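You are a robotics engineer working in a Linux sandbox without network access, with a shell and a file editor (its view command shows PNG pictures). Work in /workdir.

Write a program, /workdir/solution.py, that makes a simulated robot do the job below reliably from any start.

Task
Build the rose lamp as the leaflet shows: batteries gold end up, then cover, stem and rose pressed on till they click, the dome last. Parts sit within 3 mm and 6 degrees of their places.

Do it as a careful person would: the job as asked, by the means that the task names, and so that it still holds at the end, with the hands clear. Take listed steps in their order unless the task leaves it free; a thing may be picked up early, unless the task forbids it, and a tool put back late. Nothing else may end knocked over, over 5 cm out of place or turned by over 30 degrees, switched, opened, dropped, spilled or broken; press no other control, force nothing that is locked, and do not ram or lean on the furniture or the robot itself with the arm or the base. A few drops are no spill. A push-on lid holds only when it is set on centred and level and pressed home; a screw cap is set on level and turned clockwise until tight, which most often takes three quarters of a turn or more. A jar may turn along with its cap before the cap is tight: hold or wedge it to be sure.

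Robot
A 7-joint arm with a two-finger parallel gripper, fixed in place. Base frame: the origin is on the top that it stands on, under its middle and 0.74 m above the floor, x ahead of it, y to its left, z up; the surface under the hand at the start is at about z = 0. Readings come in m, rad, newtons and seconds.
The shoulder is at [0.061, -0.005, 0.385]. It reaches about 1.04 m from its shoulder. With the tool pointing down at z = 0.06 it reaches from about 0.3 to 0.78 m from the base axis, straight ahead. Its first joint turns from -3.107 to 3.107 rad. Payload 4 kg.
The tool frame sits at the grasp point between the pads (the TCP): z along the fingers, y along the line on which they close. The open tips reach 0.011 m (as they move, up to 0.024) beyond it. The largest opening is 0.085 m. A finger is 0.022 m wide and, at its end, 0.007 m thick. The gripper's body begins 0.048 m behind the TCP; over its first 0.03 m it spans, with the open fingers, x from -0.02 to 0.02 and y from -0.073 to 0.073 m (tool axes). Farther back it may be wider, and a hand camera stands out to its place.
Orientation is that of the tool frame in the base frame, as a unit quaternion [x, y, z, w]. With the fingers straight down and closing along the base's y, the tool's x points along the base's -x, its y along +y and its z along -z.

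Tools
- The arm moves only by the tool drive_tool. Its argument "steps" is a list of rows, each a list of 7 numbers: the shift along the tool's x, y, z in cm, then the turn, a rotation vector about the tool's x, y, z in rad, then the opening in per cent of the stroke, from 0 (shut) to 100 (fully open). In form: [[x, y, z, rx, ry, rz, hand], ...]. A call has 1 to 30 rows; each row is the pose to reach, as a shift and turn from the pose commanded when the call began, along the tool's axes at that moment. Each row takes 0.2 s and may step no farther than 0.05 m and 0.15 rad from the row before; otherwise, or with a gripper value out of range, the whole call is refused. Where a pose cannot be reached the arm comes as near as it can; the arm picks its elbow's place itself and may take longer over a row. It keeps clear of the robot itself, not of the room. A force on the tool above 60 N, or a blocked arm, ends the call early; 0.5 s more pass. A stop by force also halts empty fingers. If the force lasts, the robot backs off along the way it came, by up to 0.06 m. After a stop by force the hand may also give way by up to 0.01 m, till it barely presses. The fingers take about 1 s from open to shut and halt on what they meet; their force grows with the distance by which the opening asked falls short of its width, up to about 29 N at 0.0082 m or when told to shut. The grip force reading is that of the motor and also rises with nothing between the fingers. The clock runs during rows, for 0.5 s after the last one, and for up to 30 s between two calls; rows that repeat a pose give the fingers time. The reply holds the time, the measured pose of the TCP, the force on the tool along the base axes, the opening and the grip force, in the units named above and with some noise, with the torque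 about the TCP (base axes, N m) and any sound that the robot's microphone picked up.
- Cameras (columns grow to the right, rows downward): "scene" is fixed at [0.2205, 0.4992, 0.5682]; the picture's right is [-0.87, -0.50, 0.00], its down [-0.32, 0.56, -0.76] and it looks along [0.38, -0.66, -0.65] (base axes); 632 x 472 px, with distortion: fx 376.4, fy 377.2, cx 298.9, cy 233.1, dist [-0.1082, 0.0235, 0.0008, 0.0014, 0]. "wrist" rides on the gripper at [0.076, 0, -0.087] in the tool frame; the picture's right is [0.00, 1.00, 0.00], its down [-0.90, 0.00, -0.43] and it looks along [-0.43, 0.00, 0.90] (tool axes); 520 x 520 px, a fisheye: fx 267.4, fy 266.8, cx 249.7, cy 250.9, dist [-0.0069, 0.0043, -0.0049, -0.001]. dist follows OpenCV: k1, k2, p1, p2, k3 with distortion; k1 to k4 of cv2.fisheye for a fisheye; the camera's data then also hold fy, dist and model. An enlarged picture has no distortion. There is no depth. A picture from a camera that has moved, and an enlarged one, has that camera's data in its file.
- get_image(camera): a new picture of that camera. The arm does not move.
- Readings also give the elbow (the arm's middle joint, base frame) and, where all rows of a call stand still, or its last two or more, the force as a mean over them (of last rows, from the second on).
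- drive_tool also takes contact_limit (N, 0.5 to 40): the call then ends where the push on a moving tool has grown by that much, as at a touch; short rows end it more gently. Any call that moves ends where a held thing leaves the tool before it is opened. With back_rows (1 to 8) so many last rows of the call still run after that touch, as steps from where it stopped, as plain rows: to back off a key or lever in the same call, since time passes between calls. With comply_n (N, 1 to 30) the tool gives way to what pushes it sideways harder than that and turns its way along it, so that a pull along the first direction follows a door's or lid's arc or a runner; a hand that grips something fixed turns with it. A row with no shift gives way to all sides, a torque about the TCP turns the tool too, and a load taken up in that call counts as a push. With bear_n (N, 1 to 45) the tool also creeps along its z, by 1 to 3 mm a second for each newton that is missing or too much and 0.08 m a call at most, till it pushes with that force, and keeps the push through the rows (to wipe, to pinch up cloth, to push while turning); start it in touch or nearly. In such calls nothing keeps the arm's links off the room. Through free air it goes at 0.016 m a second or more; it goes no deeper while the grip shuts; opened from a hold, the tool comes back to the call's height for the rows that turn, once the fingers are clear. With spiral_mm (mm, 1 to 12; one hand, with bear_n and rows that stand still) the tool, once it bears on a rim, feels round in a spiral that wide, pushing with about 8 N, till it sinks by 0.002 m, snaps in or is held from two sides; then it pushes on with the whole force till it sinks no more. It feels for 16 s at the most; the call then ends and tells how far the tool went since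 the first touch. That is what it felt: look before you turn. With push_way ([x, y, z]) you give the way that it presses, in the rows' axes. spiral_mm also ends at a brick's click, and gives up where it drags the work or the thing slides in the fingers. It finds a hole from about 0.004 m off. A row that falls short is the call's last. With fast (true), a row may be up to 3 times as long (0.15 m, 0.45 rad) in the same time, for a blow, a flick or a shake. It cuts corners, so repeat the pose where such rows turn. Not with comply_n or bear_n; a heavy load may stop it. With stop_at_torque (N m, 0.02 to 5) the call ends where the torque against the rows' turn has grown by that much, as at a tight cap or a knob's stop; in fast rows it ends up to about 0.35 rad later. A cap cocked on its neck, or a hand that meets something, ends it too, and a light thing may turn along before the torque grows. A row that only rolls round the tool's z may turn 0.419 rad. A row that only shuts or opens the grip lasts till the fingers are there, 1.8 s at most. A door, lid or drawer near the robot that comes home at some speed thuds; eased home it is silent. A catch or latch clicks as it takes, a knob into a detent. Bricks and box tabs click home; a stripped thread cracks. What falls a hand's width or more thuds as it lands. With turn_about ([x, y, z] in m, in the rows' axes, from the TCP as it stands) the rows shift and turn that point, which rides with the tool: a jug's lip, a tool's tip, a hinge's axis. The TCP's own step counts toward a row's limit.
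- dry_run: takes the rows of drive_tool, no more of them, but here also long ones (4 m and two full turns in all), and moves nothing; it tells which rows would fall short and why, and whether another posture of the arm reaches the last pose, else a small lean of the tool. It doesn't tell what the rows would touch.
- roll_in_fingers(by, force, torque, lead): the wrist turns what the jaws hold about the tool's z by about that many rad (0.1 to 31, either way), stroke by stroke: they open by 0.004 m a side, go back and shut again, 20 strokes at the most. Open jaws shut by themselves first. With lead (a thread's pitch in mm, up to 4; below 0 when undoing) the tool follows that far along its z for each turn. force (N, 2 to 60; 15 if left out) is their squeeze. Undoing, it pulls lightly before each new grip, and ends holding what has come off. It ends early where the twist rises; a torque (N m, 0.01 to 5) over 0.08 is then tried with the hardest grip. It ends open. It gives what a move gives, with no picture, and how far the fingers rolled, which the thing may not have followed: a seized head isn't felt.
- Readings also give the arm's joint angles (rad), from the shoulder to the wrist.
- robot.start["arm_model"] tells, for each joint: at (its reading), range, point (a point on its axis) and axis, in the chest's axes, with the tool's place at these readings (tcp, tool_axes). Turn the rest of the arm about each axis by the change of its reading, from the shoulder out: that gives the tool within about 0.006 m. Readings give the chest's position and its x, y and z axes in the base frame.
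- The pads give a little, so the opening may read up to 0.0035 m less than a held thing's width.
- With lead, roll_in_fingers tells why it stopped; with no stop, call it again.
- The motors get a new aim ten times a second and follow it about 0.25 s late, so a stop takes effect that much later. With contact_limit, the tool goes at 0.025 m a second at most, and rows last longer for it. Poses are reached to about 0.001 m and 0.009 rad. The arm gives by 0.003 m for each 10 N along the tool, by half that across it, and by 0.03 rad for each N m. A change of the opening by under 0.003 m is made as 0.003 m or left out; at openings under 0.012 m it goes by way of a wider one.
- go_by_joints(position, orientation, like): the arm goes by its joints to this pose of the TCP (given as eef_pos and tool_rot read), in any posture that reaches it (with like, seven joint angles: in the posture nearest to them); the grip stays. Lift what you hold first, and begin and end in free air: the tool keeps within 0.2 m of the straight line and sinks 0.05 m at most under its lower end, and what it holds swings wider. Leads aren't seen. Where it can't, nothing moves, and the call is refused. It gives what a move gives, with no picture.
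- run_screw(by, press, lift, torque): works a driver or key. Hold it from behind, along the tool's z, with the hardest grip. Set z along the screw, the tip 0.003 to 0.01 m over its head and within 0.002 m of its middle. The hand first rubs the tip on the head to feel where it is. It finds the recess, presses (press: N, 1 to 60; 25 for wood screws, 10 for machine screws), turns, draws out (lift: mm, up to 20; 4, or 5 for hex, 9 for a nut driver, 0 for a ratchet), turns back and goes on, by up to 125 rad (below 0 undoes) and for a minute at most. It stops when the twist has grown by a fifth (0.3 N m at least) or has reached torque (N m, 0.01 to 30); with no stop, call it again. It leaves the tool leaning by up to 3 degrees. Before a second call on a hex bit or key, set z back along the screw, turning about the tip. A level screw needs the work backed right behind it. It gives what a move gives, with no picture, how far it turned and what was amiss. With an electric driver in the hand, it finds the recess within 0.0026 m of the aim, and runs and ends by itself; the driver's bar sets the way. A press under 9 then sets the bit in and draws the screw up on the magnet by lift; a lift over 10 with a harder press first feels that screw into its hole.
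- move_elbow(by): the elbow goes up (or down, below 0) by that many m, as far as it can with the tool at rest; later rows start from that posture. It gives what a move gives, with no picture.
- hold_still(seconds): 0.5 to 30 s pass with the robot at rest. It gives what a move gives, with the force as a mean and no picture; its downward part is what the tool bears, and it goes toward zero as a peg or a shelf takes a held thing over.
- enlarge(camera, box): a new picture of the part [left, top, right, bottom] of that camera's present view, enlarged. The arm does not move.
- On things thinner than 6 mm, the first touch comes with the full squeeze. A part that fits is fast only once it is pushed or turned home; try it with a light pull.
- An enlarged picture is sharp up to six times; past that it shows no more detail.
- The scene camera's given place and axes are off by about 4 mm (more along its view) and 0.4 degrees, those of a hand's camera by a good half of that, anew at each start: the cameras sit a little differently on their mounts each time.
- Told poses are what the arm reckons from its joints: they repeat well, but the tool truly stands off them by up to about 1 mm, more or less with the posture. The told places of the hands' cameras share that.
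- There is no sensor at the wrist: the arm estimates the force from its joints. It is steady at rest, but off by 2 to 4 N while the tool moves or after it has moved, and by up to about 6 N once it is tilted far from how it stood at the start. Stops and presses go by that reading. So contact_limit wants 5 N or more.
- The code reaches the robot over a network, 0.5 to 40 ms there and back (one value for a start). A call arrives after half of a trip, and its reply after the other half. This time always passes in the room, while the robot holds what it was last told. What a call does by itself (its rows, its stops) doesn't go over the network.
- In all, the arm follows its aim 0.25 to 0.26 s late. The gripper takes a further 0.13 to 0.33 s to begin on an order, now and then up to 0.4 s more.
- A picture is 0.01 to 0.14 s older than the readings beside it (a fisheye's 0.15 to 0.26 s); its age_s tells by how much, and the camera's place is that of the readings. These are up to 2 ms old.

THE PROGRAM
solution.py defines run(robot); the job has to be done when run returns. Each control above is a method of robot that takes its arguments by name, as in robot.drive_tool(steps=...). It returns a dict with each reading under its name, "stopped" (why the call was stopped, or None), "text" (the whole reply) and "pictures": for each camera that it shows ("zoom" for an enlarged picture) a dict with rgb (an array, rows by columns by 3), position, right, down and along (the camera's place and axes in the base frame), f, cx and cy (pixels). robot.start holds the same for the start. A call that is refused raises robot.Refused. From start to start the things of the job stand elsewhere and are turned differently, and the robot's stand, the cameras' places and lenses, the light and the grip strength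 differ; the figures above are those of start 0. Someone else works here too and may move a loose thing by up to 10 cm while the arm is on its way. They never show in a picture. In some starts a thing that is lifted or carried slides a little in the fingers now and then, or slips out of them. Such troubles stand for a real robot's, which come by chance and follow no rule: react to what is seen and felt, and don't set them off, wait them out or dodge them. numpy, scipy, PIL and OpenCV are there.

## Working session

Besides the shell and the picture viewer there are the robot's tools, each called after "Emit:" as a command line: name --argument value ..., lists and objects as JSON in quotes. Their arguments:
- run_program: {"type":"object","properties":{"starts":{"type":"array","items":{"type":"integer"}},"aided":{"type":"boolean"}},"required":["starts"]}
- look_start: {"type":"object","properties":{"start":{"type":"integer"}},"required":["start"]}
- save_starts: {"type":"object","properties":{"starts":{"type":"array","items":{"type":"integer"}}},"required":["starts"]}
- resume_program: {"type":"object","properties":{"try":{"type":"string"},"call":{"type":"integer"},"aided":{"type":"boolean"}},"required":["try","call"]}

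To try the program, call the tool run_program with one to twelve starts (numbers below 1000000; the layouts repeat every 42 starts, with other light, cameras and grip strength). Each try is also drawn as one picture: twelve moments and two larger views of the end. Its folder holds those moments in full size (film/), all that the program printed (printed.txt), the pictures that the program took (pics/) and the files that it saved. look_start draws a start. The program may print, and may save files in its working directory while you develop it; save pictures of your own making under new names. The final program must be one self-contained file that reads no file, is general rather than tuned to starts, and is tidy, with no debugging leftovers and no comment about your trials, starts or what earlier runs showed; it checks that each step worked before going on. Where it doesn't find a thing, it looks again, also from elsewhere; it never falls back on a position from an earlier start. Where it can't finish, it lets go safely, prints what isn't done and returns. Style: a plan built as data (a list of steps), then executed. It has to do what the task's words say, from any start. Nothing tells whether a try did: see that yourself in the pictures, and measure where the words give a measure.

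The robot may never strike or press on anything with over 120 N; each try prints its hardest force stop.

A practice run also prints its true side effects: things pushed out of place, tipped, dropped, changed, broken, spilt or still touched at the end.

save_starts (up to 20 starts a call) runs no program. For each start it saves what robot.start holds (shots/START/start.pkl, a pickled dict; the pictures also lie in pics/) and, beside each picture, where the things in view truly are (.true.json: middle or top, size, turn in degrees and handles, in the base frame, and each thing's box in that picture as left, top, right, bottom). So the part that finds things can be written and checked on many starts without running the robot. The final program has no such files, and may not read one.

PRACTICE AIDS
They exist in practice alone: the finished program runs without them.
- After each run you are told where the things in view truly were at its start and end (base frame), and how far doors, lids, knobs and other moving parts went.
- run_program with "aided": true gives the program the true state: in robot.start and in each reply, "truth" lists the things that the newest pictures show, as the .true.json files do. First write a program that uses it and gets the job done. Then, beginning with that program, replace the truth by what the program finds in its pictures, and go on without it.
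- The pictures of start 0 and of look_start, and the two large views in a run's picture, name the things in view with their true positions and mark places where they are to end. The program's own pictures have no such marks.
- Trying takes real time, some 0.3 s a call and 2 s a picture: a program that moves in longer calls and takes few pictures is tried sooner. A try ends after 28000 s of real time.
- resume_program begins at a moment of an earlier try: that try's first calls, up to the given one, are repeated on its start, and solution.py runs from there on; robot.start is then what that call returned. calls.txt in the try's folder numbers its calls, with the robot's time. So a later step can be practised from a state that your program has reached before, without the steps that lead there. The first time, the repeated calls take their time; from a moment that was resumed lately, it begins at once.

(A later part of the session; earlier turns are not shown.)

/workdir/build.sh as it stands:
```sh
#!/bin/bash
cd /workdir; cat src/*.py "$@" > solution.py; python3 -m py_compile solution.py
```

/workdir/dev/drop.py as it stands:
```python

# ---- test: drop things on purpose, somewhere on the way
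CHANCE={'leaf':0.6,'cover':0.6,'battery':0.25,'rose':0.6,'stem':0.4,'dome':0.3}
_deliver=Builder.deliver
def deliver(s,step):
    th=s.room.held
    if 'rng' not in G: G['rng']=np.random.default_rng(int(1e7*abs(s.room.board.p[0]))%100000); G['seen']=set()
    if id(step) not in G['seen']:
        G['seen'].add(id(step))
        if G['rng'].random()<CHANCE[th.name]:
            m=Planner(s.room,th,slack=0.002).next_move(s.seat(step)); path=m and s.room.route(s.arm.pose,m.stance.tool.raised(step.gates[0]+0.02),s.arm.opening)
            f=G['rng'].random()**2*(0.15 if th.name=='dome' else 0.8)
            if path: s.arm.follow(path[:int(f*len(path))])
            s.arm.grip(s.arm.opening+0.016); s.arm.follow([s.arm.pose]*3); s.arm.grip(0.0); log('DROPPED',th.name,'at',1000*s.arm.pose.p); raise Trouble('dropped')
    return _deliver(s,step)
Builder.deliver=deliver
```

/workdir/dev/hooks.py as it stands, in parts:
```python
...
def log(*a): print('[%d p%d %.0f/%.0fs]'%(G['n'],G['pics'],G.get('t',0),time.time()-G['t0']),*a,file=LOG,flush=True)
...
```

```bash
cd /workdir && cat > dev/ev.sh <<'EOF'
#!/bin/sh
# ev.sh RUNDIR : events after the first drop or trouble
grep "pick \|TROUBLE\|DROPPED\|drag\|inserted\|put down\|limit': 5\|measure " runs/$1/log.txt | sed "s/ rot \[[^]]*\]//; s/drive_tool //; s/ [0-9]*\/[0-9]*s\]/]/; s/{'contact_limit': 5}.*/tap/;s/F \[.*//; s/ease [-0-9.]* //; s/ True floor//" | awk '/DROPPED|TROUBLE/{f=1} f' | grep -v "TROUBLE dropped" | awk '/tap$/{t++;next} {k=substr($0,index($0,"]")); if(k==last) next; last=k; if(t)printf "(%d taps) ",t; t=0; print}' | cut -c1-${2:-100}
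EOF
chmod +x dev/ev.sh; dev/ev.sh 028_start56; dev/ev.sh 028_start46 | grep -v measure;  dev/ev.sh 028_start45 | grep -v measure
```

```text
[194 p45] DROPPED leaf base at [335.9 247.5 133.8]
[235 p57]   measure leaf 0.0 share 0.51 err[ -1.9  -6.2 -11.4] tilt 81/56 yaw -69/-60.0 
[235 p57] TROUBLE the leaf can't be got at
[265 p65]   measure leaf 0.0 share 0.59 err[0.2 0.3 0.5] tilt 54/56 yaw -58/-60.0 
[265 p65]   pick leaf w40 c0.6 lean 15 roll 2 op 56 to [387.9 229.1  22. ]
(9 taps) [350 p70]   inserted False left [-1.4 -2.2 -0.5] 
[385 p79]   measure rose 0.0 share 0.34 err[0.4 1.1 0. ] tilt 0/0 yaw 0/-114.0 
[393 p81]   measure leaf 0.018 share 0.64 err[ 0.6  0.5 -0. ] tilt 0/0 yaw 45/-135.0 
[393 p81]   pick leaf w2 c0.1 lean 10 roll -0 op 18 to [354.5 161.3  22. ]
[412 p82] DROPPED leaf free at [544.3  24.4 133.8]
[449 p92]   measure leaf 0.0 share 0.56 err[ 0.5 -0.3 -0. ] tilt 90/91 yaw -50/-50.0 
[449 p92]   pick leaf w14 c0.3 lean 10 roll -0 op 30 to [358.  408.8   2. ]
(1 taps) [463 p93]   put down c0.5 lean 10 roll 0 op 30 [358.  408.8   2. ] [-0.5  0.9  0. ]
[496 p100]   measure leaf 0.0 share 0.72 err[-0.3 -0.2 -0. ] tilt 90/91 yaw 120/120.0 
[496 p100]   pick leaf w40 c0.9 lean 50 roll -0 op 56 to [354.5 161.3  22. ]
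(5 taps) [556 p105]   inserted False left [-0.4 -1.5 -0.4] 
[99 p20] DROPPED leaf base at [330.3 -75.8 133.8]
[147 p32]   drag leaf [338.6 -73.   61.3] [83.1 34.4  0. ]
[156 p32]   dragged [-0.2  0.4 22.4]
[205 p44]   pick leaf w2 c0.2 lean 20 roll 0 op 18 to [ 309.7 -139.3   22. ]
[225 p45] DROPPED leaf base at [ 295.6 -175.4  133.6]
[277 p59]   pick leaf w40 c0.6 lean 15 roll 1 op 56 to [ 604.5 -300.6    6. ]
[286 p60]   put down c0.9 lean 40 roll -0 op 56 [ 604.5 -300.6    6. ] [-0. -0.  1.]
[327 p67]   pick leaf w2 c0.2 lean 20 roll 0 op 18 to [ 309.7 -139.3   22. ]
[359 p72]   inserted False left [0.2 0.3 0.1] 
[391 p81]   drag leaf [339.1 -66.8  49.4] [83.1 34.4  0. ]
(1 taps) [400 p81]   dragged [-0.3 -0.1 33.8]
[444 p93]   pick leaf w14 c2.9 lean 19 roll 8 op 21 to [580.  44.   2.]
[455 p94]   put down c0.2 lean 20 roll 0 op 30 [580.  44.   2.] [0. 1. 0.]
[493 p103]   pick leaf w40 c1.2 lean 60 roll -0 op 56 to [ 384.6 -146.3   22. ]
(2 taps) [538 p108]   inserted False left [-0.5 -0.2 -0.7] 
[92 p20] DROPPED leaf free at [588.3  45.9 131.7]
[140 p34]   pick leaf w2 c0.2 lean 0 roll -0 op 18 to [492.4 179.2  22. ]
[156 p35] DROPPED leaf board at [547.2 225.7 131.2]
[192 p45]   pick leaf w14 c0.2 lean 0 roll -0 op 30 to [368.8 398.    2. ]
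(1 taps) [209 p46]   put down c0.6 lean 0 roll 0 op 30 [418.  348.8   2. ] [-0.5  0.9  0. ]
[244 p53]   pick leaf w40 c0.8 lean 50 roll -0 op 56 to [492.4 179.2  22. ]
(5 taps) [301 p58]   inserted False left [-0.7 -0.4 -0.3] 
[334 p67]   pick leaf w14 c0.1 lean 0 roll 0 op 30 to [308.8 458.    2. ]
[347 p68]   put down c1.6 lean 0 roll 0 op 30 [308.8 458.    2. ] [ 0.9 -0.5  0. ]
[379 p75]   pick leaf w40 c0.8 lean 50 roll -0 op 56 to [434.4 130.6  22. ]
(3 taps) [425 p80]   inserted False left [-0.4 -0.6  0.1] 
```

```bash
cd /workdir && cp -r src tmp/src_028 && ./build.sh dev/hooks.py dev/drop.py && python3 -c "import solution"
```

```text
(no output)
```

Emit:
run_program --starts '[43,44,71,84,101,103,104,105,106,109,111,114]' --aided true

```text
start 43: the program ran to its end; ended at 1518 s after 985 calls; force stops 0; side effects: none; picture: runs/029_start43/film.png
truly, at the start (base frame, m): lamp base middle [0.342, 0.183, 0.02], turned -21.0 degrees; battery middle [0.509, 0.471, 0.025], turned 132.0 degrees; battery middle [0.503, 0.342, 0.029], turned -137.0 degrees; battery middle [0.463, 0.304, 0.029], turned -137.0 degrees; leaf pick middle [0.639, 0.276, 0.042], turned -137.0 degrees; leaf pick middle [0.595, 0.235, 0.042], turned -137.0 degrees; lamp dome middle [0.36, -0.036, 0.072], turned 57.0 degrees; battery cover middle [0.609, 0.153, 0.037], turned -137.0 degrees; light stem middle [0.514, 0.256, 0.029], turned -137.0 degrees; lamp rose middle [0.679, 0.352, 0.02], turned -141.0 degrees; lamp parts board middle [0.574, 0.257, 0.009], turned -137.0 degrees; rose lamp leaflet middle [0.693, 0.007, 0.133], turned -135.0 degrees
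truly, at the end (base frame, m): lamp base middle [0.342, 0.183, 0.02], turned -21.0 degrees; leaf pick middle [0.378, 0.17, 0.058], turned 159.0 degrees; leaf pick middle [0.306, 0.197, 0.058], turned -21.0 degrees; lamp dome middle [0.343, 0.183, 0.099], turned 98.0 degrees; battery cover middle [0.342, 0.183, 0.053], turned -127.0 degrees; lamp rose middle [0.343, 0.184, 0.113], turned 81.0 degrees; lamp parts board middle [0.575, 0.257, 0.009], turned -137.0 degrees; rose lamp leaflet middle [0.693, 0.007, 0.133], turned -135.0 degrees
stand battery 2 in its well, gold end up: dropped
stand battery 3 in its well, gold end up: dropped
press the cover on: dropped
press the stem on: dropped
push leaf 1 into its slot: dropped
push leaf 2 into its slot: dropped
set the dome over it all: dropped

start 44: the program ran to its end; ended at 1280 s after 800 calls; force stops 0; side effects: none; picture: runs/029_start44/film.png
truly, at the start (base frame, m): lamp base middle [0.488, 0.075, 0.02], turned 148.0 degrees; battery middle [0.636, 0.383, 0.025], turned -24.0 degrees; battery middle [0.516, 0.362, 0.025], turned 16.0 degrees; battery middle [0.708, 0.346, 0.025], turned 110.0 degrees; leaf pick middle [0.711, 0.216, 0.042], turned -135.0 degrees; leaf pick middle [0.668, 0.173, 0.042], turned -135.0 degrees; lamp dome middle [0.434, -0.127, 0.072], turned -106.0 degrees; battery cover middle [0.686, 0.092, 0.037], turned -135.0 degrees; light stem middle [0.587, 0.191, 0.029], turned -135.0 degrees; lamp rose middle [0.749, 0.166, 0.038], turned -130.0 degrees; lamp parts board middle [0.647, 0.194, 0.009], turned -135.0 degrees
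truly, at the end (base frame, m): lamp base middle [0.488, 0.074, 0.02], turned 148.0 degrees; leaf pick middle [0.521, 0.054, 0.058], turned 148.0 degrees; leaf pick middle [0.456, 0.094, 0.058], turned 149.0 degrees; lamp dome middle [0.488, 0.074, 0.099], turned -75.0 degrees; battery cover middle [0.488, 0.074, 0.053], turned -81.0 degrees; light stem middle [0.488, 0.074, 0.082], turned -144.0 degrees; lamp rose middle [0.489, 0.074, 0.113], turned 10.0 degrees; lamp parts board middle [0.647, 0.194, 0.009], turned -135.0 degrees; rose lamp leaflet middle [0.763, -0.064, 0.133], turned -135.0 degrees
stand battery 1 in its well, gold end up: dropped
press the cover on: dropped
push leaf 1 into its slot: dropped
press the rose on: dropped

start 71: the program ran to its end; ended at 1063 s after 683 calls; force stops 0; side effects: none; picture: runs/029_start71/film.png
truly, at the start (base frame, m): lamp base middle [0.283, 0.201, 0.02], turned -2.0 degrees; battery middle [0.38, 0.463, 0.025], turned -55.0 degrees; battery middle [0.445, 0.424, 0.025], turned 70.0 degrees; battery middle [0.428, 0.343, 0.029], turned -135.0 degrees; leaf pick middle [0.605, 0.322, 0.042], turned -135.0 degrees; leaf pick middle [0.562, 0.279, 0.042], turned -135.0 degrees; lamp dome middle [0.333, -0.084, 0.072], turned 42.0 degrees; battery cover middle [0.58, 0.198, 0.037], turned -135.0 degrees; light stem middle [0.481, 0.297, 0.029], turned -135.0 degrees; lamp rose middle [0.583, 0.481, 0.02], turned -78.0 degrees; rose lamp leaflet middle [0.657, 0.042, 0.133], turned -135.0 degrees; lamp parts board middle [0.541, 0.3, 0.009], turned -135.0 degrees
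truly, at the end (base frame, m): lamp base middle [0.284, 0.201, 0.02], turned -2.0 degrees; leaf pick middle [0.322, 0.199, 0.058], turned 178.0 degrees; leaf pick middle [0.245, 0.202, 0.058], turned -1.0 degrees; lamp dome middle [0.283, 0.201, 0.099], turned 27.0 degrees; battery cover middle [0.284, 0.201, 0.053], turned -173.0 degrees; lamp rose middle [0.284, 0.201, 0.113], turned 44.0 degrees; lamp parts board middle [0.541, 0.3, 0.009], turned -135.0 degrees; rose lamp leaflet middle [0.657, 0.042, 0.133], turned -135.0 degrees
push leaf 2 into its slot: dropped

start 84: the program ran to its end; ended at 1631 s after 1035 calls; force stops 0; side effects: none; picture: runs/029_start84/film.png
truly, at the start (base frame, m): lamp base middle [0.442, -0.002, 0.02], turned 150.0 degrees; battery middle [0.492, 0.315, 0.025], turned -40.0 degrees; battery middle [0.52, 0.385, 0.025], turned 146.0 degrees; battery middle [0.499, 0.201, 0.029], turned -135.0 degrees; leaf pick middle [0.675, 0.18, 0.042], turned -135.0 degrees; leaf pick middle [0.633, 0.138, 0.042], turned -135.0 degrees; lamp dome middle [0.411, -0.201, 0.072], turned 63.0 degrees; battery cover middle [0.651, 0.056, 0.037], turned -135.0 degrees; light stem middle [0.751, 0.221, 0.006], turned -19.0 degrees; lamp rose middle [0.745, 0.139, 0.038], turned 5.0 degrees; lamp parts board middle [0.612, 0.159, 0.009], turned -135.0 degrees; rose lamp leaflet middle [0.728, -0.099, 0.133], turned -135.0 degrees
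truly, at the end (base frame, m): lamp base middle [0.442, -0.002, 0.02], turned 150.0 degrees; leaf pick middle [0.409, 0.017, 0.058], turned 151.0 degrees; leaf pick middle [0.476, -0.021, 0.058], turned -30.0 degrees; lamp dome middle [0.443, -0.002, 0.099], turned 85.0 degrees; battery cover middle [0.442, -0.002, 0.053], turned 163.0 degrees; lamp rose middle [0.442, -0.003, 0.113], turned -138.0 degrees; lamp parts board middle [0.611, 0.159, 0.009], turned -135.0 degrees; rose lamp leaflet middle [0.728, -0.099, 0.133], turned -135.0 degrees
stand battery 1 in its well, gold end up: dropped
press the cover on: dropped
press the cover on: a part is no longer where it was
press the cover on: the cover touched down early
press the cover on: no clear way leads there
push leaf 1 into its slot: dropped
press the rose on: dropped

start 101: the program ran to its end; ended at 2025 s after 1378 calls; force stops 0; side effects: none; picture: runs/029_start101/film.png
truly, at the start (base frame, m): lamp base middle [0.237, 0.337, 0.02], turned 71.0 degrees; battery middle [-0.075, 0.579, 0.025], turned 114.0 degrees; battery middle [0.066, 0.558, 0.025], turned 118.0 degrees; battery middle [0.337, 0.687, 0.025], turned 158.0 degrees; leaf pick middle [0.25, 0.605, 0.042], turned -90.0 degrees; leaf pick middle [0.25, 0.545, 0.042], turned -90.0 degrees; lamp dome middle [0.263, 0.13, 0.072], turned -120.0 degrees; battery cover middle [0.32, 0.5, 0.037], turned -90.0 degrees; light stem middle [0.293, 0.683, 0.006], turned 84.0 degrees; lamp rose middle [0.201, 0.663, 0.02], turned -107.0 degrees; lamp parts board middle [0.22, 0.545, 0.009], turned -90.0 degrees
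truly, at the end (base frame, m): lamp base middle [0.237, 0.337, 0.02], turned 68.0 degrees; leaf pick middle [0.222, 0.301, 0.058], turned -111.0 degrees; leaf pick middle [0.251, 0.372, 0.058], turned 68.0 degrees; lamp dome middle [0.252, 0.086, 0.052], turned -122.0 degrees; battery cover middle [0.237, 0.337, 0.053], turned 165.0 degrees; light stem middle [0.237, 0.337, 0.082], turned 121.0 degrees; lamp rose middle [0.237, 0.337, 0.113], turned -39.0 degrees; lamp parts board middle [0.22, 0.545, 0.009], turned -90.0 degrees
press the cover on: dropped
press the cover on: the cover has slid in the fingers
push leaf 1 into its slot: dropped
push leaf 2 into its slot: the leaf's tab does not find the slot
press the rose on: dropped
set the dome over it all: dropped
set the dome over it all: no dome is to be found
Stopped: the dome is not to be found. Not done: set the dome over it all.

start 103: the program ran to its end; ended at 1311 s after 798 calls; force stops 0; side effects: none; picture: runs/029_start103/film.png
truly, at the start (base frame, m): lamp base middle [0.45, 0.111, 0.02], turned 71.0 degrees; battery middle [0.537, 0.411, 0.025], turned 163.0 degrees; battery middle [0.553, 0.321, 0.025], turned 71.0 degrees; battery middle [0.534, 0.237, 0.029], turned -135.0 degrees; leaf pick middle [0.711, 0.216, 0.042], turned -135.0 degrees; lamp dome middle [0.402, -0.08, 0.072], turned -41.0 degrees; battery cover middle [0.686, 0.092, 0.037], turned -135.0 degrees; light stem middle [0.773, 0.25, 0.006], turned -75.0 degrees; lamp rose middle [0.738, 0.153, 0.038], turned -103.0 degrees; lamp parts board middle [0.647, 0.194, 0.009], turned -135.0 degrees
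truly, at the end (base frame, m): lamp base middle [0.451, 0.111, 0.02], turned 71.0 degrees; leaf pick middle [0.438, 0.075, 0.058], turned 71.0 degrees; leaf pick middle [0.464, 0.148, 0.058], turned 71.0 degrees; lamp dome middle [0.451, 0.111, 0.099], turned -4.0 degrees; battery cover middle [0.451, 0.111, 0.053], turned -36.0 degrees; light stem middle [0.451, 0.111, 0.082], turned 140.0 degrees; lamp rose middle [0.451, 0.111, 0.113], turned 146.0 degrees; lamp parts board middle [0.647, 0.194, 0.009], turned -135.0 degrees; rose lamp leaflet middle [0.763, -0.064, 0.133], turned -135.0 degrees
stand battery 1 in its well, gold end up: dropped
stand battery 3 in its well, gold end up: dropped
press the rose on: dropped

start 104: the program ran to its end; ended at 1646 s after 1017 calls; force stops 0; side effects: none; picture: runs/029_start104/film.png
truly, at the start (base frame, m): lamp base middle [0.384, 0.068, 0.02], turned 18.0 degrees; battery middle [0.59, 0.358, 0.025], turned 165.0 degrees; battery middle [0.61, 0.328, 0.025], turned 55.0 degrees; battery middle [0.654, 0.327, 0.025], turned 143.0 degrees; leaf pick middle [0.64, 0.216, 0.042], turned -135.0 degrees; leaf pick middle [0.598, 0.173, 0.042], turned -135.0 degrees; lamp dome middle [0.369, -0.18, 0.072], turned -59.0 degrees; battery cover middle [0.615, 0.092, 0.037], turned -135.0 degrees; light stem middle [0.684, 0.255, 0.006], turned -48.0 degrees; lamp rose middle [0.721, 0.224, 0.02], turned -19.0 degrees; rose lamp leaflet middle [0.693, -0.064, 0.133], turned -135.0 degrees; lamp parts board middle [0.576, 0.194, 0.009], turned -135.0 degrees
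truly, at the end (base frame, m): lamp base middle [0.385, 0.068, 0.02], turned 18.0 degrees; leaf pick middle [0.421, 0.081, 0.058], turned 18.0 degrees; leaf pick middle [0.348, 0.056, 0.058], turned -161.0 degrees; lamp dome middle [0.384, 0.069, 0.099], turned 6.0 degrees; battery cover middle [0.385, 0.068, 0.053], turned -123.0 degrees; light stem middle [0.385, 0.068, 0.082], turned 71.0 degrees; lamp rose middle [0.385, 0.068, 0.113], turned 40.0 degrees; lamp parts board middle [0.576, 0.194, 0.009], turned -135.0 degrees; rose lamp leaflet middle [0.693, -0.064, 0.133], turned -135.0 degrees
press the stem on: dropped
press the stem on: the base is no longer where it was
push leaf 1 into its slot: dropped
push leaf 2 into its slot: dropped
press the rose on: dropped
set the dome over it all: dropped

start 105: the program ran to its end; ended at 1445 s after 888 calls; force stops 0; side effects: none; picture: runs/029_start105/film.png
truly, at the start (base frame, m): lamp base middle [0.393, 0.111, 0.02], turned 48.0 degrees; battery middle [0.618, 0.379, 0.025], turned 93.0 degrees; battery middle [0.502, 0.423, 0.025], turned 71.0 degrees; battery middle [0.666, 0.384, 0.025], turned 30.0 degrees; leaf pick middle [0.675, 0.251, 0.042], turned -135.0 degrees; leaf pick middle [0.633, 0.208, 0.042], turned -135.0 degrees; lamp dome middle [0.36, -0.082, 0.072], turned -33.0 degrees; battery cover middle [0.651, 0.127, 0.037], turned -135.0 degrees; light stem middle [0.666, 0.332, 0.006], turned -45.0 degrees; lamp rose middle [0.748, 0.346, 0.02], turned 38.0 degrees
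truly, at the end (base frame, m): lamp base middle [0.393, 0.111, 0.02], turned 48.0 degrees; leaf pick middle [0.367, 0.082, 0.058], turned 48.0 degrees; leaf pick middle [0.419, 0.14, 0.058], turned -132.0 degrees; lamp dome middle [0.392, 0.111, 0.099], turned 10.0 degrees; battery cover middle [0.393, 0.111, 0.053], turned -62.0 degrees; light stem middle [0.393, 0.111, 0.082], turned -57.0 degrees; lamp rose middle [0.393, 0.111, 0.113], turned 178.0 degrees; lamp parts board middle [0.612, 0.23, 0.009], turned -135.0 degrees; rose lamp leaflet middle [0.719, -0.037, 0.133], turned -135.0 degrees
stand battery 2 in its well, gold end up: dropped
press the stem on: dropped
set the dome over it all: dropped

start 106: the program ran to its end; ended at 1242 s after 768 calls; force stops 0; side effects: none; picture: runs/029_start106/film.png
truly, at the start (base frame, m): lamp base middle [0.413, 0.068, 0.02], turned -52.0 degrees; battery middle [0.538, 0.373, 0.025], turned 164.0 degrees; battery middle [0.482, 0.374, 0.025], turned 87.0 degrees; battery middle [0.534, 0.237, 0.029], turned -135.0 degrees; leaf pick middle [0.711, 0.216, 0.042], turned -135.0 degrees; lamp dome middle [0.443, -0.128, 0.072], turned -20.0 degrees; battery cover middle [0.686, 0.092, 0.037], turned -135.0 degrees; light stem middle [0.77, 0.285, 0.006], turned -26.0 degrees; lamp rose middle [0.685, 0.383, 0.02], turned 39.0 degrees; lamp parts board middle [0.647, 0.194, 0.009], turned -135.0 degrees
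truly, at the end (base frame, m): lamp base middle [0.413, 0.068, 0.02], turned -52.0 degrees; leaf pick middle [0.389, 0.098, 0.058], turned 128.0 degrees; leaf pick middle [0.437, 0.037, 0.058], turned 128.0 degrees; lamp dome middle [0.412, 0.068, 0.099], turned 9.0 degrees; battery cover middle [0.413, 0.068, 0.053], turned 146.0 degrees; light stem middle [0.413, 0.067, 0.082], turned -61.0 degrees; lamp rose middle [0.413, 0.067, 0.113], turned 144.0 degrees; lamp parts board middle [0.647, 0.194, 0.009], turned -135.0 degrees; rose lamp leaflet middle [0.763, -0.064, 0.133], turned -135.0 degrees
push leaf 1 into its slot: dropped

start 109: the program ran to its end; ended at 1441 s after 909 calls; force stops 0; side effects: none; picture: runs/029_start109/film.png
truly, at the start (base frame, m): lamp base middle [0.484, 0.012, 0.02], turned 154.0 degrees; battery middle [0.566, 0.331, 0.025], turned -85.0 degrees; battery middle [0.656, 0.339, 0.025], turned -24.0 degrees; battery middle [0.534, 0.237, 0.029], turned -135.0 degrees; leaf pick middle [0.711, 0.216, 0.042], turned -135.0 degrees; leaf pick middle [0.668, 0.173, 0.042], turned -135.0 degrees; lamp dome middle [0.36, -0.106, 0.072], turned -137.0 degrees; battery cover middle [0.686, 0.092, 0.037], turned -135.0 degrees; light stem middle [0.799, 0.237, 0.006], turned 119.0 degrees; lamp rose middle [0.583, 0.203, 0.038], turned 164.0 degrees; rose lamp leaflet middle [0.763, -0.064, 0.133], turned -135.0 degrees
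truly, at the end (base frame, m): lamp base middle [0.484, 0.012, 0.02], turned 154.0 degrees; leaf pick middle [0.519, -0.005, 0.058], turned 154.0 degrees; leaf pick middle [0.45, 0.029, 0.058], turned 154.0 degrees; lamp dome middle [0.484, 0.012, 0.099], turned -117.0 degrees; battery cover middle [0.484, 0.012, 0.053], turned -60.0 degrees; lamp rose middle [0.484, 0.012, 0.113], turned 129.0 degrees; rose lamp leaflet middle [0.763, -0.064, 0.133], turned -135.0 degrees; lamp parts board middle [0.646, 0.194, 0.009], turned -135.0 degrees
stand battery 2 in its well, gold end up: dropped
stand battery 3 in its well, gold end up: dropped
press the stem on: dropped
press the rose on: dropped

start 111: the program ran to its end; ended at 1305 s after 824 calls; force stops 0; side effects: none; picture: runs/029_start111/film.png
truly, at the start (base frame, m): lamp base middle [0.317, 0.156, 0.02], turned -112.0 degrees; battery middle [0.55, 0.443, 0.025], turned 8.0 degrees; battery middle [0.454, 0.404, 0.025], turned -123.0 degrees; battery middle [0.624, 0.453, 0.025], turned 164.0 degrees; leaf pick middle [0.64, 0.286, 0.042], turned -135.0 degrees; leaf pick middle [0.598, 0.244, 0.042], turned -135.0 degrees; lamp dome middle [0.365, -0.032, 0.072], turned -57.0 degrees; battery cover middle [0.615, 0.163, 0.037], turned -135.0 degrees; light stem middle [0.387, 0.388, 0.006], turned 39.0 degrees; lamp rose middle [0.55, 0.218, 0.038], turned -137.0 degrees
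truly, at the end (base frame, m): lamp base middle [0.317, 0.156, 0.02], turned -112.0 degrees; leaf pick middle [0.303, 0.12, 0.058], turned 67.0 degrees; leaf pick middle [0.332, 0.191, 0.058], turned -112.0 degrees; lamp dome middle [0.318, 0.157, 0.099], turned -21.0 degrees; battery cover middle [0.317, 0.156, 0.053], turned 173.0 degrees; light stem middle [0.317, 0.156, 0.082], turned 152.0 degrees; lamp rose middle [0.317, 0.156, 0.113], turned -140.0 degrees; lamp parts board middle [0.577, 0.265, 0.009], turned -135.0 degrees; rose lamp leaflet middle [0.716, 0.035, 0.133], turned -134.0 degrees
push leaf 2 into its slot: dropped
press the rose on: dropped
set the dome over it all: dropped

start 114: the program ran to its end; ended at 1099 s after 708 calls; force stops 0; side effects: none; picture: runs/029_start114/film.png
truly, at the start (base frame, m): lamp base middle [0.267, 0.191, 0.02], turned 26.0 degrees; battery middle [0.555, 0.476, 0.025], turned -101.0 degrees; battery middle [0.423, 0.429, 0.025], turned 73.0 degrees; battery middle [0.428, 0.343, 0.029], turned -135.0 degrees; leaf pick middle [0.605, 0.322, 0.042], turned -135.0 degrees; leaf pick middle [0.562, 0.279, 0.042], turned -135.0 degrees; lamp dome middle [0.369, 0.015, 0.072], turned -162.0 degrees; battery cover middle [0.58, 0.198, 0.037], turned -135.0 degrees; light stem middle [0.702, 0.357, 0.006], turned 112.0 degrees; lamp rose middle [0.62, 0.411, 0.02], turned 21.0 degrees; lamp parts board middle [0.541, 0.3, 0.009], turned -135.0 degrees
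truly, at the end (base frame, m): lamp base middle [0.267, 0.191, 0.02], turned 26.0 degrees; leaf pick middle [0.302, 0.207, 0.058], turned -154.0 degrees; leaf pick middle [0.233, 0.174, 0.058], turned 26.0 degrees; lamp dome middle [0.267, 0.191, 0.099], turned -123.0 degrees; battery cover middle [0.267, 0.191, 0.053], turned -172.0 degrees; lamp rose middle [0.267, 0.191, 0.113], turned 164.0 degrees; lamp parts board middle [0.541, 0.3, 0.009], turned -135.0 degrees; rose lamp leaflet middle [0.661, 0.039, 0.133], turned -135.0 degrees
press the stem on: dropped
```

```bash
cd /workdir; ls; ls dev; wc -l src/*.py; cat build.sh; cat dev/sum.sh
```

```text
__pycache__
build.sh
dev
log.txt
pics
runs
sheet.py
shots
solution.py
src
start0
tab.py
tmp
bp.py
col.py
dbg.py
drop.py
e1.py
e2.py
e3.py
e4.py
e5.py
e6.py
e7.py
ed.py
ev.sh
fit2.py
fitdims.py
flat.py
grip.py
hooks.py
it.py
lg.sh
lib0.py
load.py
mast.py
mont.py
pics.py
rp.py
scenes.py
shelf.py
shelf2.py
st.py
sum.sh
t_all.py
t_c.py
t_cam.py
t_col.py
t_cov.py
t_drag.py
t_el.py
t_find.py
t_h.py
t_hand.py
t_l.py
t_leaf.py
t_lf.py
t_lft.py
t_loc.py
t_loc2.py
t_map.py
t_o.py
t_plan.py
t_r.py
t_rose.py
t_start.py
t_stat.py
t_tint.py
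t_v.py
t_why.py
t_x.py
t_yaw.py
   172 src/a_geom.py
   233 src/b_arm.py
   151 src/c_cam.py
   173 src/d_shape.py
   108 src/e_kit.py
   166 src/f_find.py
   190 src/g_room.py
   171 src/h_plan.py
   253 src/i_scout.py
   376 src/j_job.py
  1993 total
#!/bin/bash
cd /workdir; cat src/*.py "$@" > solution.py; python3 -m py_compile solution.py
#!/bin/sh
# sum.sh RUNPREFIX : troubles, drifts, spirals and the end of each try
for d in runs/$1*; do echo "${d#runs/}: $(grep -c spiral $d/log.txt) spirals, $(tail -1 $d/log.txt)"; grep "TROUBLE\|DROPPED\|put down" $d/log.txt | cut -c1-130; grep DRIFT $d/log.txt | awk '!s[$5]++' | cut -c1-80; done
```

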